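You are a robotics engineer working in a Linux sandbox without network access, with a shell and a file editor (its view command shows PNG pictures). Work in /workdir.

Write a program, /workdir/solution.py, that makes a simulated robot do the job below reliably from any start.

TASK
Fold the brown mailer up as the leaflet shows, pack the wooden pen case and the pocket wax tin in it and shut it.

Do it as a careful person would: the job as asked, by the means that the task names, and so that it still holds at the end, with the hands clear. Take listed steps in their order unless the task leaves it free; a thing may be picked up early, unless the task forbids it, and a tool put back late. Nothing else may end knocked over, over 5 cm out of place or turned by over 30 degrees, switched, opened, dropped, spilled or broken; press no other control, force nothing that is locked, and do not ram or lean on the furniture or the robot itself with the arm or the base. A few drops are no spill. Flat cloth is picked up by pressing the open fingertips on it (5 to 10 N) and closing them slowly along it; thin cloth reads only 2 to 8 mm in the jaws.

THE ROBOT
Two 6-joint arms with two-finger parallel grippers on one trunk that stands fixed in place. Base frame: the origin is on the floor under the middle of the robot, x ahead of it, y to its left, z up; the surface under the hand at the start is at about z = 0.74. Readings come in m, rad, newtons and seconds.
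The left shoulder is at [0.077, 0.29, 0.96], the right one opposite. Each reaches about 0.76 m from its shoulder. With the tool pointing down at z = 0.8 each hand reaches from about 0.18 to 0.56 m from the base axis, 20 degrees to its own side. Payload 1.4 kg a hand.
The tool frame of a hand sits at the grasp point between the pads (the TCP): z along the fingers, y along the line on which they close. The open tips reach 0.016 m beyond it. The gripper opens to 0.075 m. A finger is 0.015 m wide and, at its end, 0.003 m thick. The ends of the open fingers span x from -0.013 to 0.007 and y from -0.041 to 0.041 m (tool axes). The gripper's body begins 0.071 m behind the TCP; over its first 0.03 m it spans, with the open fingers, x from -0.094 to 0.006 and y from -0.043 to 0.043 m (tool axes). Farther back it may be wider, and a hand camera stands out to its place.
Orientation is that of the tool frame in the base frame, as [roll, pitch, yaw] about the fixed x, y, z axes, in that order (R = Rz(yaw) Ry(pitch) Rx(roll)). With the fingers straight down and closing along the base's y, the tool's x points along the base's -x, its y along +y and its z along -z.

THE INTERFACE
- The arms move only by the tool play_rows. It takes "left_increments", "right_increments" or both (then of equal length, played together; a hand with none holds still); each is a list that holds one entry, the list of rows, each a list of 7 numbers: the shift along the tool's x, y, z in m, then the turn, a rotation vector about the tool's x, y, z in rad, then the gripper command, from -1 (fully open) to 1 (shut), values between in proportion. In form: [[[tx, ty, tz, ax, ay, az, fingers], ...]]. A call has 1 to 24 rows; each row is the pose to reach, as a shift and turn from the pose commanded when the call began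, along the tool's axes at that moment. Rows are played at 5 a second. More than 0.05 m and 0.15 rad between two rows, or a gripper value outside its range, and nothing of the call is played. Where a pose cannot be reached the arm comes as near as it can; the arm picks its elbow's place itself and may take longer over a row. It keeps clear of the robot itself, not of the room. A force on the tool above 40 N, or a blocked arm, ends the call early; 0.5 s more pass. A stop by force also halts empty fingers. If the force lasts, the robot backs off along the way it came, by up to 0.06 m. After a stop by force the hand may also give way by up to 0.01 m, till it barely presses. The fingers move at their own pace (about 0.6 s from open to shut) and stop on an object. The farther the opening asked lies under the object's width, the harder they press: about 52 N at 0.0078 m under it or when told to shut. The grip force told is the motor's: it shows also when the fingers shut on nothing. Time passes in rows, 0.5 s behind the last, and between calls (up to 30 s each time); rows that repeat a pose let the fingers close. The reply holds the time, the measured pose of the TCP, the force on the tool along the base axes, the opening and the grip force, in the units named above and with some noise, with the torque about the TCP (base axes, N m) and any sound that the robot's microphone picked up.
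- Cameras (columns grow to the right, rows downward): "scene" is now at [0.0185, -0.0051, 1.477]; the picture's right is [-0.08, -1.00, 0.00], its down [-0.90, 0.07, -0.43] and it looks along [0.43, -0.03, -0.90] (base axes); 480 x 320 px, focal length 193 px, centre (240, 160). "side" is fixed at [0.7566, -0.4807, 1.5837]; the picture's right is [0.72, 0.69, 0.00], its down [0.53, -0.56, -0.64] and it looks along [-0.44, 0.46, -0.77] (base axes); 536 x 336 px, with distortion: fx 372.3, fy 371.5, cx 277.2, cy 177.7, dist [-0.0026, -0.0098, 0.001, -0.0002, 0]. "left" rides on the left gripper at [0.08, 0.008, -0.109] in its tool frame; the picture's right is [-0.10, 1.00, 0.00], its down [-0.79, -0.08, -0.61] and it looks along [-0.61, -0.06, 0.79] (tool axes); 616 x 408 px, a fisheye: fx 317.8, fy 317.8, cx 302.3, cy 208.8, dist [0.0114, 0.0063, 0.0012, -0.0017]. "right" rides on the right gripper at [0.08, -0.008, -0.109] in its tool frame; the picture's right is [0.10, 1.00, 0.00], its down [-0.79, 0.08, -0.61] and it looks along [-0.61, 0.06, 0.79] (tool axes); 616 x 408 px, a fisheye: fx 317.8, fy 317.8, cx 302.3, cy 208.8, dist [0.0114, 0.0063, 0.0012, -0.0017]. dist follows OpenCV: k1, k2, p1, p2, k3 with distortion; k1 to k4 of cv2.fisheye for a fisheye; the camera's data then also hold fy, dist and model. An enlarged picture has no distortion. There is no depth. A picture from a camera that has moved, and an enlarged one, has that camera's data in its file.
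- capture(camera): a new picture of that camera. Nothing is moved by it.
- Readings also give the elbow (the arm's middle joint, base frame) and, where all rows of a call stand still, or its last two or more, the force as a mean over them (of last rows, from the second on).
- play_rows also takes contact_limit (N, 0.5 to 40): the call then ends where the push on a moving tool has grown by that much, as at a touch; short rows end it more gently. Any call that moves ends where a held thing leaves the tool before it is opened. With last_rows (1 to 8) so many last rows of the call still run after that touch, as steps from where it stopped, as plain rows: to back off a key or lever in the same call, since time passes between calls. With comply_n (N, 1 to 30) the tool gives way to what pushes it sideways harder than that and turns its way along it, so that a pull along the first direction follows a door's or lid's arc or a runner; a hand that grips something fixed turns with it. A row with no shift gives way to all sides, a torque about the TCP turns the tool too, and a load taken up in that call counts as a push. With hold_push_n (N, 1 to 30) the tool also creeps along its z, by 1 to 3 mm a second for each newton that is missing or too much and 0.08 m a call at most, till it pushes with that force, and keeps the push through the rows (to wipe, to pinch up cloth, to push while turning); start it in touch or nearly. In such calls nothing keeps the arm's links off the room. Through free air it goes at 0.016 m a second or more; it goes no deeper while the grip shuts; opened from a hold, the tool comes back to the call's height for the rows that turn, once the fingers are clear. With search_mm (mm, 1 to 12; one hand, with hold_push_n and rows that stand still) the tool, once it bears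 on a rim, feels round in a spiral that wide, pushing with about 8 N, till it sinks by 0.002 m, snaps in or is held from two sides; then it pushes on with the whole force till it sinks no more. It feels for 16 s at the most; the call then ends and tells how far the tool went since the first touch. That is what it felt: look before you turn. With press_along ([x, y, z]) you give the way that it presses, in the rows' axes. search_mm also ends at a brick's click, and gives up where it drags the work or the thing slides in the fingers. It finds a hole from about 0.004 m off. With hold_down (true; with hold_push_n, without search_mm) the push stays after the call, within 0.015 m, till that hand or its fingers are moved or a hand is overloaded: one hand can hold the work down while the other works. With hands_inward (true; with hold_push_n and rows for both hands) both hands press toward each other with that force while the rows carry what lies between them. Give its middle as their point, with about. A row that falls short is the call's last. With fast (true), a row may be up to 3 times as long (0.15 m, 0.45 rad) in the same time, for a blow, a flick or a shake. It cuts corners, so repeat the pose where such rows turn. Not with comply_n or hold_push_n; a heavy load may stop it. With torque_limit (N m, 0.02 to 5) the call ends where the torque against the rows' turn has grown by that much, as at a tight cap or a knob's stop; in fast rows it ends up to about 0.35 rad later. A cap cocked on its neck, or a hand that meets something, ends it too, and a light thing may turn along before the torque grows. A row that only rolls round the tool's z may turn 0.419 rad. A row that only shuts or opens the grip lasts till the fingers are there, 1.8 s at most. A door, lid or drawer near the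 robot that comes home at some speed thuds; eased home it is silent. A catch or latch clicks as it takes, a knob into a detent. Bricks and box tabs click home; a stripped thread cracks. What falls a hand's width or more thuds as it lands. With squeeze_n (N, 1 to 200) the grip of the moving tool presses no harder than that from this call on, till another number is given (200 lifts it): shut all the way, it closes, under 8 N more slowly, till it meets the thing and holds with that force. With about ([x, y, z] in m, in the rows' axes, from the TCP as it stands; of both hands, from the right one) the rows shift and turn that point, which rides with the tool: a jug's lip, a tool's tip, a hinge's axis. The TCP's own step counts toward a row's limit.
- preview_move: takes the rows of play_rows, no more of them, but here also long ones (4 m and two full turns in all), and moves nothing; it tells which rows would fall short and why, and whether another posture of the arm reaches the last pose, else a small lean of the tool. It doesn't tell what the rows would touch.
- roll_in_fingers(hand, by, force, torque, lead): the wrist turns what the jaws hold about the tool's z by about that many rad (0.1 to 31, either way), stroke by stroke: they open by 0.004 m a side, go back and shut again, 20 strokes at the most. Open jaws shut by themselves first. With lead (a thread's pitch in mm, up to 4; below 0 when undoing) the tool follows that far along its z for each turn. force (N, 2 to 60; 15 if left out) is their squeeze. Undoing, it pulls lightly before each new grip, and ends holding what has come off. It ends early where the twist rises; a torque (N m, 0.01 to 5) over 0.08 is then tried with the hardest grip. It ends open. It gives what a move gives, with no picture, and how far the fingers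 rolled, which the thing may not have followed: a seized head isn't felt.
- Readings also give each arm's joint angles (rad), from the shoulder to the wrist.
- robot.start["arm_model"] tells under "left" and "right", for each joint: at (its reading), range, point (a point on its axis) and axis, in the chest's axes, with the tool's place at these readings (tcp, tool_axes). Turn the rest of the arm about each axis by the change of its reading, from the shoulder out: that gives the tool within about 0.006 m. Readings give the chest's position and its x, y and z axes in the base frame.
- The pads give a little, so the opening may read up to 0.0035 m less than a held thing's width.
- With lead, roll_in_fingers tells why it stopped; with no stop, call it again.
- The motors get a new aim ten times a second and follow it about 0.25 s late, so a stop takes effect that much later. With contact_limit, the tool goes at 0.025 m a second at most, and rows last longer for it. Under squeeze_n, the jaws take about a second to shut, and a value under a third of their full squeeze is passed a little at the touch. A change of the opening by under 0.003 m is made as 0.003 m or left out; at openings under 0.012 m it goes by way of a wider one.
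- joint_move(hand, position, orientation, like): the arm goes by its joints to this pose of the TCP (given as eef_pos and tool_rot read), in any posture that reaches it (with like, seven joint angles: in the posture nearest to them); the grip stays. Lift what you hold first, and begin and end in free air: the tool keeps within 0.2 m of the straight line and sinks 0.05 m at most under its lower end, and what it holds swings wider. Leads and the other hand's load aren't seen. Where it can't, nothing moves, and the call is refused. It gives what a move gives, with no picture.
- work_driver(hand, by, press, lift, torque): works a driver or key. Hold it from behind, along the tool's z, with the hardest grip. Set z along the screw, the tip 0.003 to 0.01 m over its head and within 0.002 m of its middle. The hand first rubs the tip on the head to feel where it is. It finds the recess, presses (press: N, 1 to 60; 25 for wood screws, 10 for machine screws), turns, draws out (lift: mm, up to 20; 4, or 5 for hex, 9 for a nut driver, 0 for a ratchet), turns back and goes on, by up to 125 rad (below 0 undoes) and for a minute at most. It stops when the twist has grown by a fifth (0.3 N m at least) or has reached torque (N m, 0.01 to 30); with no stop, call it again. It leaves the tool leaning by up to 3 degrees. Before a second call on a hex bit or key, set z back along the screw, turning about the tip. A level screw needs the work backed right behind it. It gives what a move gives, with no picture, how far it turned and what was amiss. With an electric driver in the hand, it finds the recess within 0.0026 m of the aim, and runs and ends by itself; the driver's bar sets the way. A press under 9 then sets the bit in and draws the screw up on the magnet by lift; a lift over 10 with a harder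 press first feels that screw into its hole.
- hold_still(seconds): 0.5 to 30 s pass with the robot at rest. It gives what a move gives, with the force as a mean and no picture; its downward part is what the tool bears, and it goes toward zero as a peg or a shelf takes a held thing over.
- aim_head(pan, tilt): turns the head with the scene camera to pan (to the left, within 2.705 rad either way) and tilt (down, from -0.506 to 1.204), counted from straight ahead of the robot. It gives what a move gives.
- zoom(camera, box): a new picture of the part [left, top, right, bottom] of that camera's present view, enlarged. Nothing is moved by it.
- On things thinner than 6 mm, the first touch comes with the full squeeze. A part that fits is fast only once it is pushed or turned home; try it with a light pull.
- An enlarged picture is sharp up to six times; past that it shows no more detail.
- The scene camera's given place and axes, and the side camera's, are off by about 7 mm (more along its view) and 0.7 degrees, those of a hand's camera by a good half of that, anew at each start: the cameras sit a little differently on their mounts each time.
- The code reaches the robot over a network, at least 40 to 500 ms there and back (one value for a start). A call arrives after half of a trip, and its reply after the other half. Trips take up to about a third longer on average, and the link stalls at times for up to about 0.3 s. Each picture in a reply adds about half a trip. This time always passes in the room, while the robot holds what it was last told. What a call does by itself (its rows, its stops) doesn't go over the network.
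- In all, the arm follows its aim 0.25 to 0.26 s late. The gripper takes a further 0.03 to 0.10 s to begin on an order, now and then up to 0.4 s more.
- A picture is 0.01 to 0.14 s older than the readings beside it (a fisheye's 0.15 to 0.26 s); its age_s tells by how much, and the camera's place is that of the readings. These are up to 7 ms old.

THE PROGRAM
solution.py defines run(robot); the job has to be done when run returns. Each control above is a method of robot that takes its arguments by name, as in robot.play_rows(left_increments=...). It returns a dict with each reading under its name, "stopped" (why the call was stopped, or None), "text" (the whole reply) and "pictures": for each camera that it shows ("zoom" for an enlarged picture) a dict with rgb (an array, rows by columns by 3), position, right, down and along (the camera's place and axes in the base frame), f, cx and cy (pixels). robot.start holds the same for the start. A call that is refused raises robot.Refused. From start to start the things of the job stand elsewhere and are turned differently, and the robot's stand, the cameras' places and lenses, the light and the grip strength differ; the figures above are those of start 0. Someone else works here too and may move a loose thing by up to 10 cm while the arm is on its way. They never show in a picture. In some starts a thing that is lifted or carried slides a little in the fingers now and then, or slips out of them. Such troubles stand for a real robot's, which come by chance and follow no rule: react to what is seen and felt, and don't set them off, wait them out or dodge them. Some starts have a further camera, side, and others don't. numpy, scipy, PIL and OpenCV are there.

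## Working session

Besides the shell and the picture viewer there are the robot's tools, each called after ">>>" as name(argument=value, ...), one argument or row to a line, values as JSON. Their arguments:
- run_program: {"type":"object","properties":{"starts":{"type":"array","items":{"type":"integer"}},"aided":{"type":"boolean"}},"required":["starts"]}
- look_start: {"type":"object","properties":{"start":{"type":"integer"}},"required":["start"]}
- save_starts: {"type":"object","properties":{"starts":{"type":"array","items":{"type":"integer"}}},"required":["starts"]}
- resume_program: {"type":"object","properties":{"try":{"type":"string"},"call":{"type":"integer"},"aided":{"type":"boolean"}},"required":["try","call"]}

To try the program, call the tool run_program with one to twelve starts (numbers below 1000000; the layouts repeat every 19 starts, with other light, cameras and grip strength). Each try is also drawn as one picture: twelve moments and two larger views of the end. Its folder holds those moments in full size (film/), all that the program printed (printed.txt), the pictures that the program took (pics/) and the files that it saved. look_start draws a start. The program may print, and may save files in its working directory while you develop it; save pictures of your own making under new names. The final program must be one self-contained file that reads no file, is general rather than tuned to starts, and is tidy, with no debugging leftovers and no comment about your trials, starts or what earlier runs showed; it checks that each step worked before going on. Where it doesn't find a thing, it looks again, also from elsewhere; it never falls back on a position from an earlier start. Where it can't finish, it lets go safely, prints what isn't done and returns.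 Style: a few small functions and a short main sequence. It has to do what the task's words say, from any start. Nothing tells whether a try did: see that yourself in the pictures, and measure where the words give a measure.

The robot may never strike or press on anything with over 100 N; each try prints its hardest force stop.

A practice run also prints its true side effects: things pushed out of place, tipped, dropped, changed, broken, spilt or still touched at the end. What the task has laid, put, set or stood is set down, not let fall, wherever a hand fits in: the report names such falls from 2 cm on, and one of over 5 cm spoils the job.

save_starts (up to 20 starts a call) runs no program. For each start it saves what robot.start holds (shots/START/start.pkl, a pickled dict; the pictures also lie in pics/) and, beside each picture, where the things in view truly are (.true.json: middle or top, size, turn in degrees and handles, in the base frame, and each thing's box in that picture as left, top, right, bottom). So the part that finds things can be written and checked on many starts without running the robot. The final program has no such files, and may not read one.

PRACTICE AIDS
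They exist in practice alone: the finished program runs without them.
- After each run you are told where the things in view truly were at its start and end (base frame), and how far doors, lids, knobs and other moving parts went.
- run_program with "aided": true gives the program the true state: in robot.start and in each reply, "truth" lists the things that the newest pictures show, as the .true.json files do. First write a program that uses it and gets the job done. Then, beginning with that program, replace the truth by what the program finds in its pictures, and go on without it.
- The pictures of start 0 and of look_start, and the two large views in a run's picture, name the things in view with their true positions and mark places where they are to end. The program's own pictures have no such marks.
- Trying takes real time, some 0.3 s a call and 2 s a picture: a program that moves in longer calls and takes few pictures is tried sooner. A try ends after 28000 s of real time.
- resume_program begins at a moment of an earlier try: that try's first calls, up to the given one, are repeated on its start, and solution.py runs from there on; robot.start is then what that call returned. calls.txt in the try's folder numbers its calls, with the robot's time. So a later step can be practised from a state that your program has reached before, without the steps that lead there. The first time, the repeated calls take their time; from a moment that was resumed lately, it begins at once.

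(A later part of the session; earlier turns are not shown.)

>>> run_program(
  starts=[49,50,51,52,53,54,55,56],
  aided=true,
)

```text
start 49: the program ran to its end; ended at 1352 s after 713 calls; force stops 0; side effects: none; picture: runs/095_start49/film.png
truly, at the start (base frame, m): brown mailer middle [0.319, -0.072, 0.741], turned -118.0 degrees; wooden pen case middle [0.482, -0.352, 0.749], turned 95.0 degrees; brown mailer inside top [0.322, -0.074, 0.743], turned -118.0 degrees; pocket wax tin middle [0.524, 0.225, 0.749], turned -117.0 degrees; brown mailer right inner wall middle [0.226, -0.248, 0.741], turned to 0.0 degrees (shut 90.0, open 0.0); brown mailer right wall top middle [0.242, -0.219, 0.741], turned to 0.0 degrees (shut 90.0, open 0.0); brown mailer right back ear middle [0.338, -0.221, 0.741], turned to 0.0 degrees (shut 90.0, open 0.0); brown mailer right lid wing middle [0.422, -0.253, 0.741], turned to 0.0 degrees (shut 90.0, open 0.0); brown mailer right outer wall middle [0.258, -0.189, 0.741], turned to -0.0 degrees (shut 90.0, open 0.0); brown mailer left inner wall middle [0.411, 0.104, 0.741], turned to 0.0 degrees (shut 90.0, open 0.0); brown mailer right front ear middle [0.185, -0.141, 0.741], turned to -0.0 degrees (shut 90.0, open 0.0)
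truly, at the end (base frame, m): brown mailer middle [0.391, 0.01, 0.741], turned -96.0 degrees; wooden pen case middle [0.428, 0.014, 0.752], turned -95.0 degrees; brown mailer inside top [0.395, 0.01, 0.743], turned -96.0 degrees; pocket wax tin middle [0.379, 0.01, 0.752], turned 161.0 degrees; brown mailer right wall top middle [0.382, -0.087, 0.802], turned to 92.6 degrees (shut 90.0, open 0.0); brown mailer left wall top middle [0.401, 0.107, 0.802], turned to 92.3 degrees (shut 90.0, open 0.0); brown mailer left front ear middle [0.369, 0.11, 0.771], turned to 89.5 degrees (shut 90.0, open 0.0); brown mailer right front ear middle [0.35, -0.084, 0.771], turned to 89.5 degrees (shut 90.0, open 0.0); brown mailer right outer wall middle [0.382, -0.09, 0.772], turned to 89.6 degrees (shut 90.0, open 0.0); brown mailer right inner wall middle [0.382, -0.083, 0.772], turned to 86.8 degrees (shut 90.0, open 0.0); brown mailer left outer wall middle [0.401, 0.111, 0.772], turned to 89.6 degrees (shut 90.0, open 0.0); brown mailer right lid wing middle [0.384, -0.075, 0.778], turned to 100.9 degrees (shut 90.0, open 0.0); brown mailer right back ear middle [0.413, -0.09, 0.77], turned to 89.5 degrees (shut 90.0, open 0.0); brown mailer left inner wall middle [0.4, 0.104, 0.772], turned to 87.0 degrees (shut 90.0, open 0.0); brown mailer left lid wing middle [0.401, 0.097, 0.778], turned to 95.3 degrees (shut 90.0, open 0.0); brown mailer left back ear middle [0.432, 0.104, 0.77], turned to 89.5 degrees (shut 90.0, open 0.0)
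truly, parts that move: brown mailer right inner wall turns from 90 (shut) to 0 (open) degrees: 0 at the start, 0 to 108.1 on the way, 86.8 at the end; brown mailer right wall top turns from 90 (shut) to 0 (open) degrees: 0 at the start, 0 to 99.5 on the way, 92.6 at the end; brown mailer right back ear turns from 90 (shut) to 0 (open) degrees: 0 at the start, -27.9 to 152.9 on the way, 89.5 at the end; brown mailer right lid wing turns from 90 (shut) to 0 (open) degrees: 0 at the start, 0 to 172 on the way, 100.9 at the end; brown mailer right outer wall turns from 90 (shut) to 0 (open) degrees: -0 at the start, -0 to 90.4 on the way, 89.6 at the end; brown mailer left inner wall turns from 90 (shut) to 0 (open) degrees: 0 at the start, 0 to 110.2 on the way, 87 at the end; brown mailer right front ear turns from 90 (shut) to 0 (open) degrees: -0 at the start, -26.8 to 154.6 on the way, 89.5 at the end; brown mailer back wall turns from 90 (shut) to 0 (open) degrees: -0 at the start, -0.3 to 146.7 on the way, 90.9 at the end

start 50: the program ran to its end; ended at 1329 s after 721 calls; force stops 0; side effects: none; picture: runs/095_start50/film.png
truly, at the start (base frame, m): brown mailer middle [0.409, -0.02, 0.741], turned -69.0 degrees; wooden pen case middle [0.356, -0.307, 0.749], turned -23.0 degrees; brown mailer inside top [0.413, -0.019, 0.743], turned -69.0 degrees; pocket wax tin middle [0.475, 0.335, 0.749], turned 130.0 degrees; brown mailer right front ear middle [0.371, -0.166, 0.741], turned to -0.0 degrees (shut 90.0, open 0.0); brown mailer right outer wall middle [0.455, -0.143, 0.741], turned to -0.0 degrees (shut 90.0, open 0.0); brown mailer right wall top middle [0.467, -0.175, 0.741], turned to 0.0 degrees (shut 90.0, open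 0.0); brown mailer front wall middle [0.327, -0.051, 0.741], turned to 0.0 degrees (shut 90.0, open 0.0); brown mailer right inner wall middle [0.479, -0.206, 0.741], turned to 0.0 degrees (shut 90.0, open 0.0); brown mailer left wall top middle [0.351, 0.135, 0.741], turned to 0.0 degrees (shut 90.0, open 0.0); brown mailer left inner wall middle [0.339, 0.166, 0.741], turned to 0.0 degrees (shut 90.0, open 0.0); brown mailer left outer wall middle [0.362, 0.103, 0.741], turned to -0.0 degrees (shut 90.0, open 0.0); brown mailer left front ear middle [0.284, 0.064, 0.741], turned to -0.0 degrees (shut 90.0, open 0.0); brown mailer right back ear middle [0.533, -0.104, 0.741], turned to 0.0 degrees (shut 90.0, open 0.0); brown mailer left back ear middle [0.447, 0.126, 0.741], turned to 0.0 degrees (shut 90.0, open 0.0); brown mailer back wall middle [0.491, 0.011, 0.741], turned to -0.0 degrees (shut 90.0, open 0.0)
truly, at the end (base frame, m): brown mailer middle [0.399, -0.002, 0.741], turned -96.0 degrees; wooden pen case middle [0.438, 0.001, 0.752], turned 84.0 degrees; brown mailer inside top [0.403, -0.002, 0.743], turned -96.0 degrees; pocket wax tin middle [0.383, 0.0, 0.752], turned 33.0 degrees; brown mailer right wall top middle [0.389, -0.099, 0.803], turned to 88.4 degrees (shut 90.0, open 0.0); brown mailer right front ear middle [0.357, -0.096, 0.771], turned to 89.5 degrees (shut 90.0, open 0.0); brown mailer right outer wall middle [0.389, -0.103, 0.772], turned to 89.5 degrees (shut 90.0, open 0.0); brown mailer left wall top middle [0.41, 0.095, 0.802], turned to 92.2 degrees (shut 90.0, open 0.0); brown mailer left front ear middle [0.377, 0.098, 0.771], turned to 89.5 degrees (shut 90.0, open 0.0); brown mailer right inner wall middle [0.39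, -0.095, 0.773], turned to 90.9 degrees (shut 90.0, open 0.0); brown mailer right lid wing middle [0.39, -0.087, 0.781], turned to 100.4 degrees (shut 90.0, open 0.0); brown mailer right back ear middle [0.42, -0.102, 0.77], turned to 89.5 degrees (shut 90.0, open 0.0); brown mailer left outer wall middle [0.41, 0.098, 0.772], turned to 89.6 degrees (shut 90.0, open 0.0); brown mailer left inner wall middle [0.409, 0.091, 0.772], turned to 87.2 degrees (shut 90.0, open 0.0); brown mailer left lid wing middle [0.408, 0.084, 0.781], turned to 99.0 degrees (shut 90.0, open 0.0); brown mailer left back ear middle [0.441, 0.092, 0.77], turned to 89.5 degrees (shut 90.0, open 0.0)
truly, parts that move: brown mailer right front ear turns from 90 (shut) to 0 (open) degrees: -0 at the start, -27.5 to 148.3 on the way, 89.5 at the end; brown mailer right outer wall turns from 90 (shut) to 0 (open) degrees: -0 at the start, -0 to 90.4 on the way, 89.5 at the end; brown mailer right wall top turns from 90 (shut) to 0 (open) degrees: 0 at the start, 0 to 99.1 on the way, 88.4 at the end; brown mailer front wall turns from 90 (shut) to 0 (open) degrees: 0 at the start, 0 to 146.7 on the way, 89.1 at the end; brown mailer right inner wall turns from 90 (shut) to 0 (open) degrees: 0 at the start, 0 to 109.2 on the way, 90.9 at the end; brown mailer left wall top turns from 90 (shut) to 0 (open) degrees: 0 at the start, -0.4 to 97.2 on the way, 92.2 at the end; brown mailer left inner wall turns from 90 (shut) to 0 (open) degrees: 0 at the start, -0.4 to 110.3 on the way, 87.2 at the end; brown mailer left outer wall turns from 90 (shut) to 0 (open) degrees: -0 at the start, -0 to 90.4 on the way, 89.6 at the end

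start 51: the program ran to its end; ended at 1546 s after 767 calls; force stops 2, the hardest at 48 N; side effects: none; picture: runs/095_start51/film.png
truly, at the start (base frame, m): brown mailer middle [0.352, -0.037, 0.741], turned -113.0 degrees; wooden pen case middle [0.497, -0.336, 0.749], turned -144.0 degrees; brown mailer inside top [0.355, -0.039, 0.743], turned -113.0 degrees; pocket wax tin middle [0.355, 0.334, 0.749], turned 133.0 degrees; brown mailer right outer wall middle [0.299, -0.158, 0.741], turned to -0.0 degrees (shut 90.0, open 0.0); brown mailer right wall top middle [0.286, -0.189, 0.741], turned to 0.0 degrees (shut 90.0, open 0.0); brown mailer right back ear middle [0.382, -0.184, 0.741], turned to 0.0 degrees (shut 90.0, open 0.0); brown mailer right inner wall middle [0.272, -0.219, 0.741], turned to 0.0 degrees (shut 90.0, open 0.0); brown mailer right front ear middle [0.223, -0.115, 0.741], turned to -0.0 degrees (shut 90.0, open 0.0); brown mailer back wall middle [0.432, -0.072, 0.741], turned to -0.0 degrees (shut 90.0, open 0.0); brown mailer front wall middle [0.271, -0.002, 0.741], turned to 0.0 degrees (shut 90.0, open 0.0); brown mailer right lid wing middle [0.468, -0.21, 0.741], turned to 0.0 degrees (shut 90.0, open 0.0); brown mailer left front ear middle [0.321, 0.11, 0.741], turned to -0.0 degrees (shut 90.0, open 0.0); brown mailer lid middle [0.512, -0.107, 0.741], turned to -0.0 degrees (shut 90.0, open 0.0); brown mailer left outer wall middle [0.404, 0.084, 0.741], turned to -0.0 degrees (shut 90.0, open 0.0); brown mailer left wall top middle [0.417, 0.115, 0.741], turned to 0.0 degrees (shut 90.0, open 0.0)
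truly, at the end (base frame, m): brown mailer middle [0.357, 0.007, 0.741], turned -96.0 degrees; wooden pen case middle [0.395, 0.007, 0.752], turned -96.0 degrees; brown mailer inside top [0.361, 0.007, 0.743], turned -96.0 degrees; pocket wax tin middle [0.348, 0.008, 0.752], turned -36.0 degrees; brown mailer left wall top middle [0.368, 0.104, 0.802], turned to 90.9 degrees (shut 90.0, open 0.0); brown mailer right wall top middle [0.346, -0.09, 0.802], turned to 92.6 degrees (shut 90.0, open 0.0); brown mailer left front ear middle [0.335, 0.108, 0.771], turned to 89.5 degrees (shut 90.0, open 0.0); brown mailer left outer wall middle [0.368, 0.108, 0.772], turned to 89.5 degrees (shut 90.0, open 0.0); brown mailer right outer wall middle [0.346, -0.093, 0.772], turned to 89.6 degrees (shut 90.0, open 0.0); brown mailer left inner wall middle [0.367, 0.101, 0.772], turned to 88.4 degrees (shut 90.0, open 0.0); brown mailer right front ear middle [0.314, -0.086, 0.771], turned to 89.5 degrees (shut 90.0, open 0.0); brown mailer left lid wing middle [0.367, 0.094, 0.778], turned to 95.2 degrees (shut 90.0, open 0.0); brown mailer right inner wall middle [0.347, -0.086, 0.772], turned to 86.7 degrees (shut 90.0, open 0.0); brown mailer right back ear middle [0.378, -0.093, 0.77], turned to 89.5 degrees (shut 90.0, open 0.0); brown mailer right lid wing middle [0.348, -0.08, 0.778], turned to 95.6 degrees (shut 90.0, open 0.0); brown mailer left back ear middle [0.399, 0.101, 0.77], turned to 89.5 degrees (shut 90.0, open 0.0)
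truly, parts that move: brown mailer right outer wall turns from 90 (shut) to 0 (open) degrees: -0 at the start, -0 to 90.4 on the way, 89.6 at the end; brown mailer right wall top turns from 90 (shut) to 0 (open) degrees: 0 at the start, 0 to 99.5 on the way, 92.6 at the end; brown mailer right back ear turns from 90 (shut) to 0 (open) degrees: 0 at the start, -23 to 152 on the way, 89.5 at the end; brown mailer right inner wall turns from 90 (shut) to 0 (open) degrees: 0 at the start, 0 to 109 on the way, 86.7 at the end; brown mailer right front ear turns from 90 (shut) to 0 (open) degrees: -0 at the start, -24.3 to 151.5 on the way, 89.5 at the end; brown mailer back wall turns from 90 (shut) to 0 (open) degrees: -0 at the start, -0.2 to 144.8 on the way, 90.9 at the end; brown mailer front wall turns from 90 (shut) to 0 (open) degrees: 0 at the start, 0 to 145.1 on the way, 89.4 at the end; brown mailer right lid wing turns from 90 (shut) to 0 (open) degrees: 0 at the start, -0.1 to 172 on the way, 95.6 at the end

start 52: the program ran to its end; ended at 1320 s after 688 calls; force stops 0; side effects: none; picture: runs/095_start52/film.png
truly, at the start (base frame, m): brown mailer middle [0.415, 0.169, 0.741], turned -99.0 degrees; wooden pen case middle [0.546, -0.199, 0.749], turned 156.0 degrees; brown mailer inside top [0.419, 0.168, 0.743], turned -99.0 degrees; pocket wax tin middle [0.476, 0.464, 0.749], turned 130.0 degrees; brown mailer front wall middle [0.328, 0.183, 0.741], turned to 0.0 degrees (shut 90.0, open 0.0); brown mailer left front ear middle [0.349, 0.304, 0.741], turned to -0.0 degrees (shut 90.0, open 0.0); brown mailer left outer wall middle [0.436, 0.298, 0.741], turned to -0.0 degrees (shut 90.0, open 0.0); brown mailer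 left wall top middle [0.441, 0.332, 0.741], turned to 0.0 degrees (shut 90.0, open 0.0); brown mailer right front ear middle [0.309, 0.061, 0.741], turned to -0.0 degrees (shut 90.0, open 0.0); brown mailer left inner wall middle [0.447, 0.365, 0.741], turned to 0.0 degrees (shut 90.0, open 0.0); brown mailer back wall middle [0.502, 0.154, 0.741], turned to -0.0 degrees (shut 90.0, open 0.0); brown mailer left back ear middle [0.52, 0.276, 0.741], turned to 0.0 degrees (shut 90.0, open 0.0); brown mailer right outer wall middle [0.394, 0.039, 0.741], turned to -0.0 degrees (shut 90.0, open 0.0); brown mailer right wall top middle [0.388, 0.005, 0.741], turned to 0.0 degrees (shut 90.0, open 0.0); brown mailer right back ear middle [0.481, 0.033, 0.741], turned to 0.0 degrees (shut 90.0, open 0.0); brown mailer right inner wall middle [0.383, -0.028, 0.741], turned to 0.0 degrees (shut 90.0, open 0.0)
truly, at the end (base frame, m): brown mailer middle [0.418, 0.005, 0.741], turned -92.0 degrees; wooden pen case middle [0.456, 0.007, 0.752], turned -92.0 degrees; brown mailer inside top [0.422, 0.005, 0.743], turned -92.0 degrees; pocket wax tin middle [0.4, 0.002, 0.752], turned 114.0 degrees; brown mailer right wall top middle [0.415, -0.093, 0.802], turned to 92.6 degrees (shut 90.0, open 0.0); brown mailer right front ear middle [0.383, -0.092, 0.771], turned to 89.5 degrees (shut 90.0, open 0.0); brown mailer left wall top middle [0.421, 0.103, 0.803], turned to 89.1 degrees (shut 90.0, open 0.0); brown mailer left front ear middle [0.389, 0.103, 0.771], turned to 89.5 degrees (shut 90.0, open 0.0); brown mailer right outer wall middle [0.415, -0.096, 0.772], turned to 89.6 degrees (shut 90.0, open 0.0); brown mailer left outer wall middle [0.421, 0.106, 0.772],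 turned to 89.5 degrees (shut 90.0, open 0.0); brown mailer right inner wall middle [0.415, -0.089, 0.772], turned to 86.7 degrees (shut 90.0, open 0.0); brown mailer right lid wing middle [0.416, -0.082, 0.778], turned to 95.9 degrees (shut 90.0, open 0.0); brown mailer left inner wall middle [0.421, 0.099, 0.773], turned to 90.3 degrees (shut 90.0, open 0.0); brown mailer right back ear middle [0.446, -0.094, 0.77], turned to 89.5 degrees (shut 90.0, open 0.0); brown mailer left lid wing middle [0.421, 0.084, 0.78], turned to 117.0 degrees (shut 90.0, open 0.0); brown mailer left back ear middle [0.453, 0.101, 0.77], turned to 89.5 degrees (shut 90.0, open 0.0)
truly, parts that move: brown mailer front wall turns from 90 (shut) to 0 (open) degrees: 0 at the start, 0 to 146.2 on the way, 89.3 at the end; brown mailer left front ear turns from 90 (shut) to 0 (open) degrees: -0 at the start, -27.8 to 151.2 on the way, 89.5 at the end; brown mailer left outer wall turns from 90 (shut) to 0 (open) degrees: -0 at the start, -0 to 90.4 on the way, 89.5 at the end; brown mailer left wall top turns from 90 (shut) to 0 (open) degrees: 0 at the start, 0 to 91.1 on the way, 89.1 at the end; brown mailer right front ear turns from 90 (shut) to 0 (open) degrees: -0 at the start, -27.8 to 152.4 on the way, 89.5 at the end; brown mailer left inner wall turns from 90 (shut) to 0 (open) degrees: 0 at the start, 0 to 110.6 on the way, 90.3 at the end; brown mailer back wall turns from 90 (shut) to 0 (open) degrees: -0 at the start, -0.4 to 143 on the way, 91.1 at the end; brown mailer left back ear turns from 90 (shut) to 0 (open) degrees: 0 at the start, -19.5 to 148.3 on the way, 89.5 at the end

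start 53: the program ran to its end; ended at 1399 s after 688 calls; force stops 1, the hardest at 40 N; side effects: none; picture: runs/095_start53/film.png
truly, at the start (base frame, m): brown mailer middle [0.349, 0.056, 0.741], turned -104.0 degrees; wooden pen case middle [0.527, -0.205, 0.749], turned 79.0 degrees; brown mailer inside top [0.353, 0.055, 0.743], turned -104.0 degrees; pocket wax tin middle [0.469, 0.436, 0.749], turned -19.0 degrees; brown mailer left inner wall middle [0.396, 0.249, 0.741], turned to 0.0 degrees (shut 90.0, open 0.0); brown mailer right inner wall middle [0.303, -0.137, 0.741], turned to 0.0 degrees (shut 90.0, open 0.0); brown mailer left wall top middle [0.388, 0.217, 0.741], turned to 0.0 degrees (shut 90.0, open 0.0); brown mailer left front ear middle [0.294, 0.196, 0.741], turned to -0.0 degrees (shut 90.0, open 0.0); brown mailer right wall top middle [0.311, -0.105, 0.741], turned to 0.0 degrees (shut 90.0, open 0.0); brown mailer right back ear middle [0.405, -0.084, 0.741], turned to 0.0 degrees (shut 90.0, open 0.0); brown mailer left outer wall middle [0.38, 0.184, 0.741], turned to -0.0 degrees (shut 90.0, open 0.0); brown mailer right lid wing middle [0.493, -0.094, 0.741], turned to 0.0 degrees (shut 90.0, open 0.0)
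truly, at the end (base frame, m): brown mailer middle [0.406, 0.002, 0.741], turned -92.0 degrees; wooden pen case middle [0.439, 0.008, 0.752], turned 90.0 degrees; brown mailer inside top [0.41, 0.002, 0.743], turned -92.0 degrees; pocket wax tin middle [0.396, 0.003, 0.752], turned -48.0 degrees; brown mailer left wall top middle [0.41, 0.099, 0.803], turned to 88.3 degrees (shut 90.0, open 0.0); brown mailer left front ear middle [0.378, 0.1, 0.771], turned to 89.5 degrees (shut 90.0, open 0.0); brown mailer left outer wall middle [0.41, 0.103, 0.772], turned to 89.5 degrees (shut 90.0, open 0.0); brown mailer left inner wall middle [0.41, 0.096, 0.773], turned to 91.0 degrees (shut 90.0, open 0.0); brown mailer left lid wing middle [0.41, 0.089, 0.778], turned to 95.9 degrees (shut 90.0, open 0.0); brown mailer right wall top middle [0.403, -0.096, 0.803], turned to 89.4 degrees (shut 90.0, open 0.0); brown mailer right front ear middle [0.371, -0.095, 0.771], turned to 89.5 degrees (shut 90.0, open 0.0); brown mailer left back ear middle [0.441, 0.098, 0.77], turned to 89.5 degrees (shut 90.0, open 0.0); brown mailer right outer wall middle [0.403, -0.099, 0.772], turned to 89.5 degrees (shut 90.0, open 0.0); brown mailer right inner wall middle [0.403, -0.092, 0.773], turned to 89.9 degrees (shut 90.0, open 0.0); brown mailer right lid wing middle [0.404, -0.085, 0.778], turned to 95.8 degrees (shut 90.0, open 0.0); brown mailer right back ear middle [0.435, -0.097, 0.77], turned to 89.5 degrees (shut 90.0, open 0.0)
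truly, parts that move: brown mailer left inner wall turns from 90 (shut) to 0 (open) degrees: 0 at the start, 0 to 107.7 on the way, 91 at the end; brown mailer right inner wall turns from 90 (shut) to 0 (open) degrees: 0 at the start, 0 to 110.7 on the way, 89.9 at the end; brown mailer left wall top turns from 90 (shut) to 0 (open) degrees: 0 at the start, 0 to 98.2 on the way, 88.3 at the end; brown mailer left front ear turns from 90 (shut) to 0 (open) degrees: -0 at the start, -27.9 to 150.5 on the way, 89.5 at the end; brown mailer right wall top turns from 90 (shut) to 0 (open) degrees: 0 at the start, 0 to 98.8 on the way, 89.4 at the end; brown mailer right back ear turns from 90 (shut) to 0 (open) degrees: 0 at the start, -27.9 to 151.5 on the way, 89.5 at the end; brown mailer left outer wall turns from 90 (shut) to 0 (open) degrees: -0 at the start, -0 to 90.4 on the way, 89.5 at the end; brown mailer right lid wing turns from 90 (shut) to 0 (open) degrees: 0 at the start, -0.1 to 172 on the way, 95.8 at the end

start 54: the program ran to its end; ended at 1580 s after 720 calls; force stops 0; side effects: none; picture: runs/095_start54/film.png
truly, at the start (base frame, m): brown mailer middle [0.491, -0.049, 0.741], turned 88.0 degrees; wooden pen case middle [0.369, -0.378, 0.749], turned 63.0 degrees; brown mailer inside top [0.487, -0.049, 0.743], turned 88.0 degrees; pocket wax tin middle [0.549, 0.339, 0.749], turned 68.0 degrees; brown mailer left lid wing middle [0.312, -0.155, 0.741], turned to 0.0 degrees (shut 90.0, open 0.0); brown mailer lid middle [0.316, -0.043, 0.741], turned to -0.0 degrees (shut 90.0, open 0.0); brown mailer left back ear middle [0.4, -0.169, 0.741], turned to 0.0 degrees (shut 90.0, open 0.0); brown mailer tuck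 flap middle [0.234, -0.04, 0.741], turned to -0.0 degrees (shut 90.0, open 0.0); brown mailer back wall middle [0.402, -0.046, 0.741], turned to -0.0 degrees (shut 90.0, open 0.0); brown mailer left outer wall middle [0.486, -0.18, 0.741], turned to -0.0 degrees (shut 90.0, open 0.0); brown mailer right lid wing middle [0.319, 0.069, 0.741], turned to 0.0 degrees (shut 90.0, open 0.0); brown mailer left wall top middle [0.485, -0.214, 0.741], turned to 0.0 degrees (shut 90.0, open 0.0); brown mailer left inner wall middle [0.484, -0.248, 0.741], turned to 0.0 degrees (shut 90.0, open 0.0); brown mailer right back ear middle [0.408, 0.077, 0.741], turned to 0.0 degrees (shut 90.0, open 0.0); brown mailer left front ear middle [0.573, -0.175, 0.741], turned to -0.0 degrees (shut 90.0, open 0.0); brown mailer right outer wall middle [0.495, 0.082, 0.741], turned to -0.0 degrees (shut 90.0, open 0.0)
truly, at the end (base frame, m): brown mailer middle [0.391, -0.007, 0.741], turned -93.0 degrees; wooden pen case middle [0.427, -0.003, 0.752], turned 87.0 degrees; brown mailer inside top [0.395, -0.008, 0.743], turned -93.0 degrees; pocket wax tin middle [0.371, -0.003, 0.752], turned -23.0 degrees; brown mailer left wall top middle [0.397, 0.09, 0.803], turned to 89.2 degrees (shut 90.0, open 0.0); brown mailer left front ear middle [0.364, 0.092, 0.771], turned to 89.5 degrees (shut 90.0, open 0.0); brown mailer right wall top middle [0.385, -0.105, 0.802], turned to 92.2 degrees (shut 90.0, open 0.0); brown mailer right front ear middle [0.353, -0.103, 0.771], turned to 89.5 degrees (shut 90.0, open 0.0); brown mailer left outer wall middle [0.397, 0.094, 0.772], turned to 89.5 degrees (shut 90.0, open 0.0); brown mailer right outer wall middle [0.385, -0.108, 0.772],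 turned to 89.6 degrees (shut 90.0, open 0.0); brown mailer left inner wall middle [0.396, 0.086, 0.773], turned to 90.1 degrees (shut 90.0, open 0.0); brown mailer left lid wing middle [0.397, 0.08, 0.778], turned to 95.6 degrees (shut 90.0, open 0.0); brown mailer right inner wall middle [0.386, -0.101, 0.772], turned to 87.1 degrees (shut 90.0, open 0.0); brown mailer right lid wing middle [0.387, -0.095, 0.778], turned to 94.0 degrees (shut 90.0, open 0.0); brown mailer left back ear middle [0.428, 0.088, 0.77], turned to 89.5 degrees (shut 90.0, open 0.0); brown mailer right back ear middle [0.417, -0.107, 0.77], turned to 89.5 degrees (shut 90.0, open 0.0)
truly, parts that move: brown mailer left lid wing turns from 90 (shut) to 0 (open) degrees: 0 at the start, 0 to 172 on the way, 95.6 at the end; brown mailer lid turns from 90 (shut) to 0 (open) degrees: -0 at the start, -46.1 to 91.3 on the way, 91.3 at the end; brown mailer left back ear turns from 90 (shut) to 0 (open) degrees: 0 at the start, -22.8 to 149.9 on the way, 89.5 at the end; brown mailer tuck flap turns from 90 (shut) to 0 (open) degrees: -0 at the start, -12.6 to 124.9 on the way, 88.3 at the end; brown mailer back wall turns from 90 (shut) to 0 (open) degrees: -0 at the start, -0.1 to 144.4 on the way, 91.1 at the end; brown mailer left outer wall turns from 90 (shut) to 0 (open) degrees: -0 at the start, -0 to 90.4 on the way, 89.5 at the end; brown mailer right lid wing turns from 90 (shut) to 0 (open) degrees: 0 at the start, -7.2 to 172 on the way, 94 at the end; brown mailer left wall top turns from 90 (shut) to 0 (open) degrees: 0 at the start, -0.7 to 95.7 on the way, 89.2 at the end

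start 55: the program ran to its end; ended at 1508 s after 689 calls; force stops 0; side effects: none; picture: runs/095_start55/film.png
truly, at the start (base frame, m): brown mailer middle [0.389, 0.115, 0.741], turned -136.0 degrees; wooden pen case middle [0.376, -0.15, 0.749], turned 111.0 degrees; brown mailer inside top [0.391, 0.113, 0.743], turned -136.0 degrees; pocket wax tin middle [0.313, 0.411, 0.749], turned 109.0 degrees; brown mailer right wall top middle [0.27, 0.0, 0.741], turned to 0.0 degrees (shut 90.0, open 0.0); brown mailer right inner wall middle [0.246, -0.023, 0.741], turned to 0.0 degrees (shut 90.0, open 0.0); brown mailer right outer wall middle [0.294, 0.024, 0.741], turned to -0.0 degrees (shut 90.0, open 0.0); brown mailer right back ear middle [0.36, -0.032, 0.741], turned to 0.0 degrees (shut 90.0, open 0.0); brown mailer right front ear middle [0.24, 0.092, 0.741], turned to -0.0 degrees (shut 90.0, open 0.0); brown mailer right lid wing middle [0.43, -0.088, 0.741], turned to 0.0 degrees (shut 90.0, open 0.0); brown mailer back wall middle [0.45, 0.052, 0.741], turned to -0.0 degrees (shut 90.0, open 0.0); brown mailer front wall middle [0.328, 0.179, 0.741], turned to 0.0 degrees (shut 90.0, open 0.0); brown mailer left front ear middle [0.417, 0.263, 0.741], turned to -0.0 degrees (shut 90.0, open 0.0); brown mailer lid middle [0.51, -0.01, 0.741], turned to -0.0 degrees (shut 90.0, open 0.0); brown mailer left outer wall middle [0.483, 0.207, 0.741], turned to -0.0 degrees (shut 90.0, open 0.0); brown mailer tuck flap middle [0.567, -0.07, 0.741], turned to -0.0 degrees (shut 90.0, open 0.0)
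truly, at the end (base frame, m): brown mailer middle [0.4, 0.017, 0.741], turned -93.0 degrees; wooden pen case middle [0.437, 0.022, 0.752], turned 88.0 degrees; brown mailer inside top [0.404, 0.017, 0.743], turned -93.0 degrees; pocket wax tin middle [0.386, 0.02, 0.752], turned -80.0 degrees; brown mailer left wall top middle [0.406, 0.115, 0.803], turned to 89.9 degrees (shut 90.0, open 0.0); brown mailer left front ear middle [0.373, 0.117, 0.771], turned to 89.5 degrees (shut 90.0, open 0.0); brown mailer right wall top middle [0.395, -0.08, 0.802], turned to 92.5 degrees (shut 90.0, open 0.0); brown mailer left outer wall middle [0.406, 0.118, 0.772], turned to 89.5 degrees (shut 90.0, open 0.0); brown mailer right front ear middle [0.363, -0.078, 0.771], turned to 89.5 degrees (shut 90.0, open 0.0); brown mailer left inner wall middle [0.405, 0.111, 0.773], turned to 89.4 degrees (shut 90.0, open 0.0); brown mailer right outer wall middle [0.395, -0.083, 0.772], turned to 89.6 degrees (shut 90.0, open 0.0); brown mailer left lid wing middle [0.406, 0.104, 0.778], turned to 96.9 degrees (shut 90.0, open 0.0); brown mailer right inner wall middle [0.395, -0.076, 0.772], turned to 86.8 degrees (shut 90.0, open 0.0); brown mailer right lid wing middle [0.397, -0.069, 0.778], turned to 98.1 degrees (shut 90.0, open 0.0); brown mailer left back ear middle [0.437, 0.113, 0.77], turned to 89.5 degrees (shut 90.0, open 0.0); brown mailer right back ear middle [0.427, -0.082, 0.77], turned to 89.5 degrees (shut 90.0, open 0.0)
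truly, parts that move: brown mailer right wall top turns from 90 (shut) to 0 (open) degrees: 0 at the start, 0 to 99.1 on the way, 92.5 at the end; brown mailer right inner wall turns from 90 (shut) to 0 (open) degrees: 0 at the start, 0 to 110.5 on the way, 86.8 at the end; brown mailer right outer wall turns from 90 (shut) to 0 (open) degrees: -0 at the start, -0 to 90.4 on the way, 89.6 at the end; brown mailer right back ear turns from 90 (shut) to 0 (open) degrees: 0 at the start, -20.1 to 152.2 on the way, 89.5 at the end; brown mailer right front ear turns from 90 (shut) to 0 (open) degrees: -0 at the start, -32.1 to 151.9 on the way, 89.5 at the end; brown mailer right lid wing turns from 90 (shut) to 0 (open) degrees: 0 at the start, 0 to 172 on the way, 98.1 at the end; brown mailer back wall turns from 90 (shut) to 0 (open) degrees: -0 at the start, -0 to 143.7 on the way, 90.9 at the end; brown mailer front wall turns from 90 (shut) to 0 (open) degrees: 0 at the start, 0 to 147.7 on the way, 89.4 at the end

start 56: the program ran to its end; ended at 1329 s after 728 calls; force stops 0; side effects: none; picture: runs/095_start56/film.png
truly, at the start (base frame, m): brown mailer middle [0.333, 0.007, 0.741], turned -122.0 degrees; wooden pen case middle [0.516, -0.309, 0.749], turned 93.0 degrees; brown mailer inside top [0.336, 0.005, 0.743], turned -122.0 degrees; pocket wax tin middle [0.429, 0.295, 0.749], turned -140.0 degrees; brown mailer right back ear middle [0.342, -0.143, 0.741], turned to 0.0 degrees (shut 90.0, open 0.0); brown mailer right outer wall middle [0.264, -0.105, 0.741], turned to -0.0 degrees (shut 90.0, open 0.0); brown mailer right wall top middle [0.246, -0.134, 0.741], turned to 0.0 degrees (shut 90.0, open 0.0);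 brown mailer right inner wall middle [0.229, -0.162, 0.741], turned to 0.0 degrees (shut 90.0, open 0.0); brown mailer right lid wing middle [0.423, -0.18, 0.741], turned to 0.0 degrees (shut 90.0, open 0.0); brown mailer back wall middle [0.408, -0.039, 0.741], turned to -0.0 degrees (shut 90.0, open 0.0); brown mailer right front ear middle [0.195, -0.052, 0.741], turned to -0.0 degrees (shut 90.0, open 0.0); brown mailer lid middle [0.481, -0.084, 0.741], turned to -0.0 degrees (shut 90.0, open 0.0); brown mailer front wall middle [0.258, 0.053, 0.741], turned to 0.0 degrees (shut 90.0, open 0.0); brown mailer tuck flap middle [0.552, -0.128, 0.741], turned to -0.0 degrees (shut 90.0, open 0.0); brown mailer left back ear middle [0.471, 0.066, 0.741], turned to 0.0 degrees (shut 90.0, open 0.0); brown mailer left outer wall middle [0.402, 0.119, 0.741], turned to -0.0 degrees (shut 90.0, open 0.0)
truly, at the end (base frame, m): brown mailer middle [0.41, 0.011, 0.741], turned -88.0 degrees; wooden pen case middle [0.448, 0.017, 0.752], turned -88.0 degrees; brown mailer inside top [0.414, 0.011, 0.743], turned -88.0 degrees; pocket wax tin middle [0.397, 0.011, 0.752], turned 161.0 degrees; brown mailer left wall top middle [0.408, 0.109, 0.803], turned to 90.0 degrees (shut 90.0, open 0.0); brown mailer left front ear middle [0.375, 0.108, 0.771], turned to 89.5 degrees (shut 90.0, open 0.0); brown mailer right wall top middle [0.413, -0.086, 0.803], turned to 89.4 degrees (shut 90.0, open 0.0); brown mailer left outer wall middle [0.407, 0.112, 0.772], turned to 89.5 degrees (shut 90.0, open 0.0); brown mailer right front ear middle [0.381, -0.087, 0.771], turned to 89.5 degrees (shut 90.0, open 0.0); brown mailer left inner wall middle [0.408, 0.105, 0.773], turned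 to 89.4 degrees (shut 90.0, open 0.0); brown mailer left lid wing middle [0.407, 0.096, 0.781], turned to 103.0 degrees (shut 90.0, open 0.0); brown mailer right outer wall middle [0.413, -0.09, 0.772], turned to 89.5 degrees (shut 90.0, open 0.0); brown mailer right inner wall middle [0.413, -0.083, 0.773], turned to 90.0 degrees (shut 90.0, open 0.0); brown mailer left back ear middle [0.439, 0.11, 0.77], turned to 89.5 degrees (shut 90.0, open 0.0); brown mailer right lid wing middle [0.413, -0.076, 0.78], turned to 94.9 degrees (shut 90.0, open 0.0); brown mailer right back ear middle [0.445, -0.085, 0.77], turned to 89.5 degrees (shut 90.0, open 0.0)
truly, parts that move: brown mailer right back ear turns from 90 (shut) to 0 (open) degrees: 0 at the start, -24.5 to 152.6 on the way, 89.5 at the end; brown mailer right outer wall turns from 90 (shut) to 0 (open) degrees: -0 at the start, -0 to 90.4 on the way, 89.5 at the end; brown mailer right wall top turns from 90 (shut) to 0 (open) degrees: 0 at the start, 0 to 99.3 on the way, 89.4 at the end; brown mailer right inner wall turns from 90 (shut) to 0 (open) degrees: 0 at the start, 0 to 107.9 on the way, 90 at the end; brown mailer right lid wing turns from 90 (shut) to 0 (open) degrees: 0 at the start, 0 to 172 on the way, 94.9 at the end; brown mailer back wall turns from 90 (shut) to 0 (open) degrees: -0 at the start, -0 to 145.3 on the way, 91.2 at the end; brown mailer right front ear turns from 90 (shut) to 0 (open) degrees: -0 at the start, -24.9 to 151.9 on the way, 89.5 at the end; brown mailer lid turns from 90 (shut) to 0 (open) degrees: -0 at the start, -44.6 to 88.8 on the way, 88.5 at the end
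```

```bash
cd /workdir && ./sum2.sh 8
```

```text
== 095_start49 ['DONE'] rt=93 rw=101 lid~92 tuck~88 lt=92 lw=95 seen lid90 tuck89 box+2,-8,-2 | moves 4 rolls ['8', '11'] case -6,37,3 tin 3,-13,3 call 713
  AGAIN lifting the front@176 after [front12]
  AGAIN the right wing@671 after [lid-21 rw85]
== 095_start50 ['DONE'] lt=92 rt=88 lw=99 lid~88 tuck~92 rw=100 seen lid88 tuck89 box+1,-6,-2 | moves 5 rolls ['11', '11'] case -7,37,3 tin 1,-16,3 call 721
  (setting the pen case aside@47) TROUBLE the pen case is no longer where it was
  AGAIN setting the pen case aside@62 after []
  AGAIN lifting the front@200 after []
  AGAIN the right wing@680 after [lid-22 rw81]
== 095_start51 ['DONE'] rt=93 rw=96 lt=91 lw=95 lid~92 tuck~88 seen lid90 tuck89 q83 box-2,-14,-2 | moves 5 rolls ['11', '11'] case -3,37,3 tin -2,-15,3 call 767
  AGAIN lifting the front@193 after [front0/7]
  (the front wall@209) 223 STOPPED row 7 (right hand):  41 N
  AGAIN the front wall@234 after [front25]
  (the front wall@234) 248 STOPPED row 8 (right hand):  48 N
  AGAIN the front wall@259 after []
  AGAIN shutting the lid@749 after [lid15 tuck73 q89 box+2,-54,-3]
== 095_start52 ['DONE'] lt=89 lw=117 rt=93 lid~91 rw=96 tuck~88 seen lid89 tuck89 | moves 5 rolls ['14', '11'] case -6,37,3 tin 4,-18,3 call 688
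  AGAIN the left wing@596 after [lid-23 lw76]
== 095_start53 ['DONE'] lt=88 rt=89 lid~92 lw=96 rw=96 tuck~88 seen lid90 tuck89 q90 box-1,-7,-2 | moves 5 rolls ['11', '11'] case -6,37,3 tin -1,-11,3 call 688
  (moving@81) 91 STOPPED row 2 (right hand):  40 N
  AGAIN lifting the front@170 after [front0/7]
== 095_start54 ['DONE'] lw=96 lt=89 rw=94 rt=92 tuck~88 lid~91 seen lid92 tuck89 q89 box-1,-6,-2 | moves 6 rolls ['11', '11'] case -6,36,3 tin -4,-21,3 call 720
  (setting the tin aside@72) TROUBLE the tin is no longer where it was
  AGAIN setting the tin aside@86 after []
  AGAIN lifting the front@202 after [front11/16]
== 095_start55 ['DONE'] lt=90 rw=98 rt=92 lid~92 lw=97 tuck~88 seen lid90 tuck89 q89 box-0,-5,-3 | moves 4 rolls ['11', '11'] case -5,37,3 tin -1,-15,3 call 689
  (setting the pen case aside@47) TROUBLE the pen case is no longer where it was
  AGAIN setting the pen case aside@64 after []
  AGAIN packing the pen case@481 after []
== 095_start56 ['DONE'] rt=89 rw=95 lt=90 lid~88 lw=103 tuck~91 seen lid88 tuck90 box+1,-5,-2 | moves 4 rolls ['11', '11'] case -5,37,3 tin 0,-13,3 call 728
  AGAIN lifting the front@174 after [front0/10 tuck13]
  (packing the pen case@473) TROUBLE the pen case is no longer where it was
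  AGAIN packing the pen case@488 after [tuck0]
  AGAIN the left wing@642 after [lid-21 lw78]
```

```bash
cd /workdir && for s in 49 50 52 54 56; do echo "-- $s"; awk '/## packing the pen case/{on=1} /## packing the tin/{on=0} on' runs/095_start$s/out.txt | grep -v "^##\|LOOK\|tin 0" | tail -11 | cut -c1-110; done
```

```text
-- 49
479 round r 443,8,7 e -3,-5,-3 F -2,-2,1 w74 g0  box+1,-2,+0
480 gripped r 444,11,8 e -3,-2,-1 F -2,-3,3 w36 g28  box+1,-2,+0
483 item pen case 0.85 369,-254,757 in box 259,-28,17 -180 err -2,-2,-2 tilt 1
484 over r -1,-8,85 e 1,-4,-2 F 3,-7,0 w36 g27  box+1,-2,+0
485 item pen case 0.88 383,5,816 in box 1,-7,76 -179 err 5,-3,0 tilt 0
492 down r -3,-5,13 e -1,-1,1 F -1,0,4 w36 g27  box+1,-2,+0
501 item pen case 0.99 382,10,743 in box -5,-8,3 -0 err 1,0,0 tilt 0
502 item pen case 0.99 382,10,743 in box -5,-8,3 -0 err 1,0,0 tilt 0
508 spread r -8,-15,14 e -3,-5,3 F 4,-6,2 w50 g0 back=90 box+1,-10,-1
511 pushed r -6,-10,14 e -1,0,3 F -2,-2,8 w49 g0  box+1,-6,-2
518 item pen case 0.99 423,10,743 in box -6,37,3 0 err 1,0,0 tilt 0
-- 50
498 round r 441,25,9 e -1,1,0 F 1,5,-3 w75 g0  box+0,-0,-0
499 gripped r 441,25,9 e -1,1,0 F 1,4,0 w36 g30  box+0,-0,-0
502 item pen case 0.96 367,-262,758 in box 260,-30,18 -179 err -2,-5,-1 tilt 1
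503 over r 2,-6,85 e 3,-3,-2 F 3,-7,0 w36 g31  box+0,-0,-0
504 item pen case 0.95 386,-5,816 in box 4,-6,76 -180 err 1,-5,1 tilt 1
509 down r -4,-3,14 e -2,0,1 F 0,0,3 w36 g30  box+0,-0,-0
518 item pen case 0.99 386,3,743 in box -5,-6,3 0 err -1,0,0 tilt 0
519 item pen case 0.99 386,3,743 in box -5,-6,3 0 err -1,0,0 tilt 0
525 spread r -6,-13,12 e -1,-4,1 F 4,-6,3 w48 g0 back=90 box+0,-5,-0
526 pushed r -6,-9,12 e -1,0,1 F -1,-1,2 w48 g0  box+0,-2,-0
533 item pen case 0.99 428,5,743 in box -7,37,3 0 err -1,0,0 tilt 0
-- 52
449 round r 439,32,10 e 0,1,0 F 0,0,2 w75 g0  box+1,-2,-1
450 gripped r 439,32,9 e 0,1,0 F 0,-1,3 w36 g26  box+1,-2,-1
453 item pen case 0.86 363,-261,757 in box 261,-29,17 179 err -2,-1,-1 tilt 1
454 over r -1,-5,85 e 3,-2,-2 F 3,-7,-1 w36 g26  box+1,-2,-1
455 item pen case 0.93 391,-3,816 in box 3,-5,76 -179 err 1,-3,0 tilt 1
464 down r -6,-5,13 e -2,-1,1 F 2,0,3 w36 g26  box+1,-2,-1
473 item pen case 0.99 393,2,743 in box -3,-2,3 1 err 0,0,0 tilt 0
474 item pen case 0.99 393,2,743 in box -3,-2,3 1 err 0,0,0 tilt 0
478 spread r -5,-12,12 e -2,-4,1 F 3,-6,3 w46 g0 back=90 lid~-12 box+1,-5,-1
479 pushed r -3,-8,11 e 0,0,0 F -1,0,3 w46 g0  box+2,-1,-1
486 item pen case 0.99 432,2,743 in box -6,37,3 -0 err 0,-1,0 tilt 0
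-- 54
494 round r 435,38,10 e 0,2,1 F -2,-4,2 w75 g0  box+1,-1,+0
495 gripped r 435,40,11 e 0,4,2 F -1,-1,1 w35 g27  box+1,-1,+0
498 item pen case 0.95 364,-270,757 in box 268,-29,17 -180 err -1,-1,0 tilt 1
499 over r -7,-5,86 e 2,-2,-2 F 4,-6,-1 w35 g27  box+1,-1,+0
500 item pen case 0.94 394,-6,816 in box 3,-6,76 -180 err 0,-3,1 tilt 1
508 down r -13,-3,15 e -3,-1,2 F 1,0,3 w35 g26  box+1,-1,+0
517 item pen case 0.99 397,1,743 in box -4,-3,3 1 err -1,1,0 tilt 0
518 item pen case 0.99 397,1,743 in box -4,-3,3 1 err -1,1,0 tilt 0
524 spread r -6,-11,14 e -2,-3,3 F 4,-6,2 w46 g0 lid~-11 back=89 box+2,-5,-2
526 pushed r -3,-7,10 e 1,1,-1 F 0,-1,3 w46 g0  box+2,-2,-2
533 item pen case 0.99 435,-1,743 in box -6,36,3 0 err -2,0,0 tilt 0
-- 56
499 round r 441,85,10 e 0,1,1 F -2,-4,1 w75 g0  box+0,-2,+1
500 gripped r 441,84,10 e -1,0,1 F -3,-3,1 w36 g28  box+0,-2,+1
503 item pen case 0.86 372,-259,757 in box 261,-32,17 180 err -5,-5,0 tilt 2
504 over r -2,-6,85 e 2,-3,-2 F 3,-6,0 w36 g27  box+0,-2,+1
505 item pen case 0.93 389,1,816 in box 2,-6,76 180 err 2,-5,2 tilt 1
515 down r -6,-3,15 e -2,0,3 F -1,0,4 w36 g27  box+0,-1,-0
524 item pen case 0.99 388,6,743 in box -2,-7,3 1 err 0,0,0 tilt 0
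525 item pen case 0.99 388,6,743 in box -2,-7,3 1 err 0,0,0 tilt 0
531 spread r -5,-14,14 e -3,-5,3 F 3,-5,2 w49 g0 back=90 lid~-12 tuck~1 box+2,-7,-1
533 pushed r -3,-9,13 e -1,0,2 F -1,-2,6 w48 g0  box+2,-2,-0
540 item pen case 0.97 431,7,743 in box -5,37,3 -0 err 1,-1,0 tilt 0
```

```bash
cd /workdir && grep -h -B3 "no longer where" runs/095*/out.txt | grep "item\|TROUBLE" | cut -c1-110; for s in 49 50 51 52 53 54 55 56; do echo "-- $s"; awk '/^##/{on=/lifting the/} on' runs/095_start$s/out.txt | grep "gripped\|lean\|open" | sed -E 's/^[0-9]+ //; s/box.*//' | tr '\n' '|' | sed 's/|gripped/\ngripped/g; s/open [lr] [-0-9,]* e [-0-9,]* F [-0-9,]*/open/g'; echo; done
```

```text
50 item pen case 0.92 363,-309,740 in box 253,-151,0 46 err 3,-4,0 tilt 0
53 item pen case 0.86 304,-387,740 in box 306,-233,0 44 err 0,-5,0 tilt 0
TROUBLE the pen case is no longer where it was
72 item tin 0.99 537,354,740 in box 391,-47,0 -90 err 1,2,0 tilt 0
77 item tin 0.74 485,321,740 in box 358,5,0 -90 err 3,-1,0 tilt 0
TROUBLE the tin is no longer where it was
52 item pen case 0.84 370,-157,740 in box 194,179,0 -113 err -2,1,0 tilt 0
55 item pen case 0.86 328,-188,740 in box 246,174,0 -111 err -1,-2,0 tilt 0
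TROUBLE the pen case is no longer where it was
473 item pen case 0.98 416,-441,740 in box 445,7,0 87 err -3,-4,0 tilt 0
478 item pen case 0.96 494,-439,740 in box 446,85,0 87 err -4,-6,0 tilt 0
TROUBLE the pen case is no longer where it was
-- 49
gripped r -38,261,-3 e 4,5,-6 F 3,-1,29 w65 g10  |lean r -44,250,22 e -2,4,-3 F -4,4,24 w51 g11 tuck=45 |open w61 g0 tuck=18 
gripped l -55,-93,-3 e 6,-5,-6 F 6,-1,34 w66 g11  |lean l -57,-75,21 e 5,3,-6 F -3,-1,23 w48 g0 front=13 |open w58 g0  
gripped l -55,-94,-3 e 7,-6,-6 F 5,0,32 w64 g10  |lean l -58,-79,23 e 3,-1,-2 F -4,-2,23 w56 g13 front=57 |open w66 g0 front=24 |
-- 50
gripped l 9,265,-4 e -6,9,-7 F -5,-1,30 w61 g12  |lean l 14,253,22 e -1,6,-3 F 2,4,24 w51 g13 tuck=45 |open w61 g0 tuck=16 
gripped r 30,-95,-4 e -5,-7,-7 F -5,0,31 w63 g12  |lean r 32,-74,17 e -3,5,-8 F 3,-1,22 w42 g0 front=7 |open w52 g0  
gripped r 30,-93,-4 e -5,-5,-7 F -3,0,31 w64 g13  |lean r 33,-79,22 e -2,-1,-3 F 3,-2,24 w57 g14 front=51 |open w67 g0 front=21 |
-- 51
gripped r -10,260,-5 e 6,4,-8 F 3,0,29 w63 g13  |lean r -17,248,19 e -1,2,-6 F -4,4,23 w51 g11 tuck=44 |open w60 g0 tuck=16 
gripped l -29,-93,-5 e 7,-5,-8 F 4,0,30 w65 g13  |lean l -31,-71,13 e 4,8,-12 F -2,2,20 w34 g0 front=6 |open w44 g0  
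gripped l -30,-93,-5 e 6,-5,-8 F 2,0,30 w62 g12  |lean l -35,-77,21 e 1,2,-4 F -4,-2,24 w57 g12 front=50 |open w67 g0 front=20 |
-- 52
gripped r -9,259,-5 e 7,3,-8 F 3,0,28 w66 g13  |lean r -14,248,20 e 1,2,-7 F -3,1,22 w52 g3 tuck=45 |open w62 g0 tuck=19 
gripped l -30,-93,-3 e 6,-5,-7 F 4,2,31 w68 g10  |lean l -33,-79,23 e 3,-1,-3 F -4,-2,24 w57 g3 front=43 |open w67 g0 front=16 |
-- 53
gripped r -8,261,-4 e 8,5,-7 F 3,0,32 w64 g10  |lean r -13,250,22 e 3,4,-4 F -2,3,25 w51 g6 tuck=45 |open w61 g0 tuck=16 
gripped l -30,-92,-4 e 6,-4,-8 F 2,1,30 w65 g11  |lean l -31,-67,15 e 4,11,-11 F -2,1,22 w35 g0 front=7 |open w45 g0  
gripped l -30,-91,-4 e 5,-3,-8 F 4,0,28 w65 g11  |lean l -34,-76,22 e 2,3,-4 F -3,-1,23 w57 g15 front=50 |open w67 g0 front=20 |
-- 54
gripped l 21,260,-4 e -7,4,-8 F -5,0,30 w66 g11  |lean l 25,246,21 e -3,0,-5 F 3,3,20 w54 g2 tuck=46 |open w63 g0 tuck=18 
gripped r 42,-94,-2 e -6,-5,-6 F -4,0,33 w66 g13  |lean r 41,-75,16 e -7,3,-10 F 5,0,21 w35 g0 front=16 |open w45 g0  
gripped r 42,-93,-3 e -7,-5,-6 F -7,-2,33 w63 g10  |lean r 45,-79,23 e -4,-1,-2 F 1,-2,23 w55 g15 front=60 |open w65 g0 front=28 |
-- 55
gripped r -8,260,-5 e 7,4,-8 F 4,-1,30 w64 g10  |lean r -14,249,20 e 1,3,-5 F -2,5,24 w51 g4 tuck=44 |open w61 g0 tuck=18 
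gripped l -29,-93,-2 e 6,-5,-5 F 4,0,34 w64 g11  |lean l -32,-79,25 e 4,-1,0 F -3,-1,24 w57 g14 front=43 |open w67 g0 front=15 |
-- 56
gripped r -32,261,-5 e 7,5,-8 F 4,0,30 w63 g10  |lean r -38,249,20 e 1,2,-5 F -3,4,24 w51 g12 tuck=44 |open w61 g0 tuck=16 
gripped l -53,-94,-4 e 6,-5,-7 F 4,0,31 w65 g11  |lean l -55,-70,16 e 4,8,-9 F -3,1,20 w36 g0 front=10 |open w46 g0  
gripped l -52,-93,-4 e 7,-5,-7 F 4,-1,32 w62 g12  |lean l -56,-77,23 e 3,1,-2 F -4,-2,24 w56 g14 front=53 |open w66 g0 front=20 |
```

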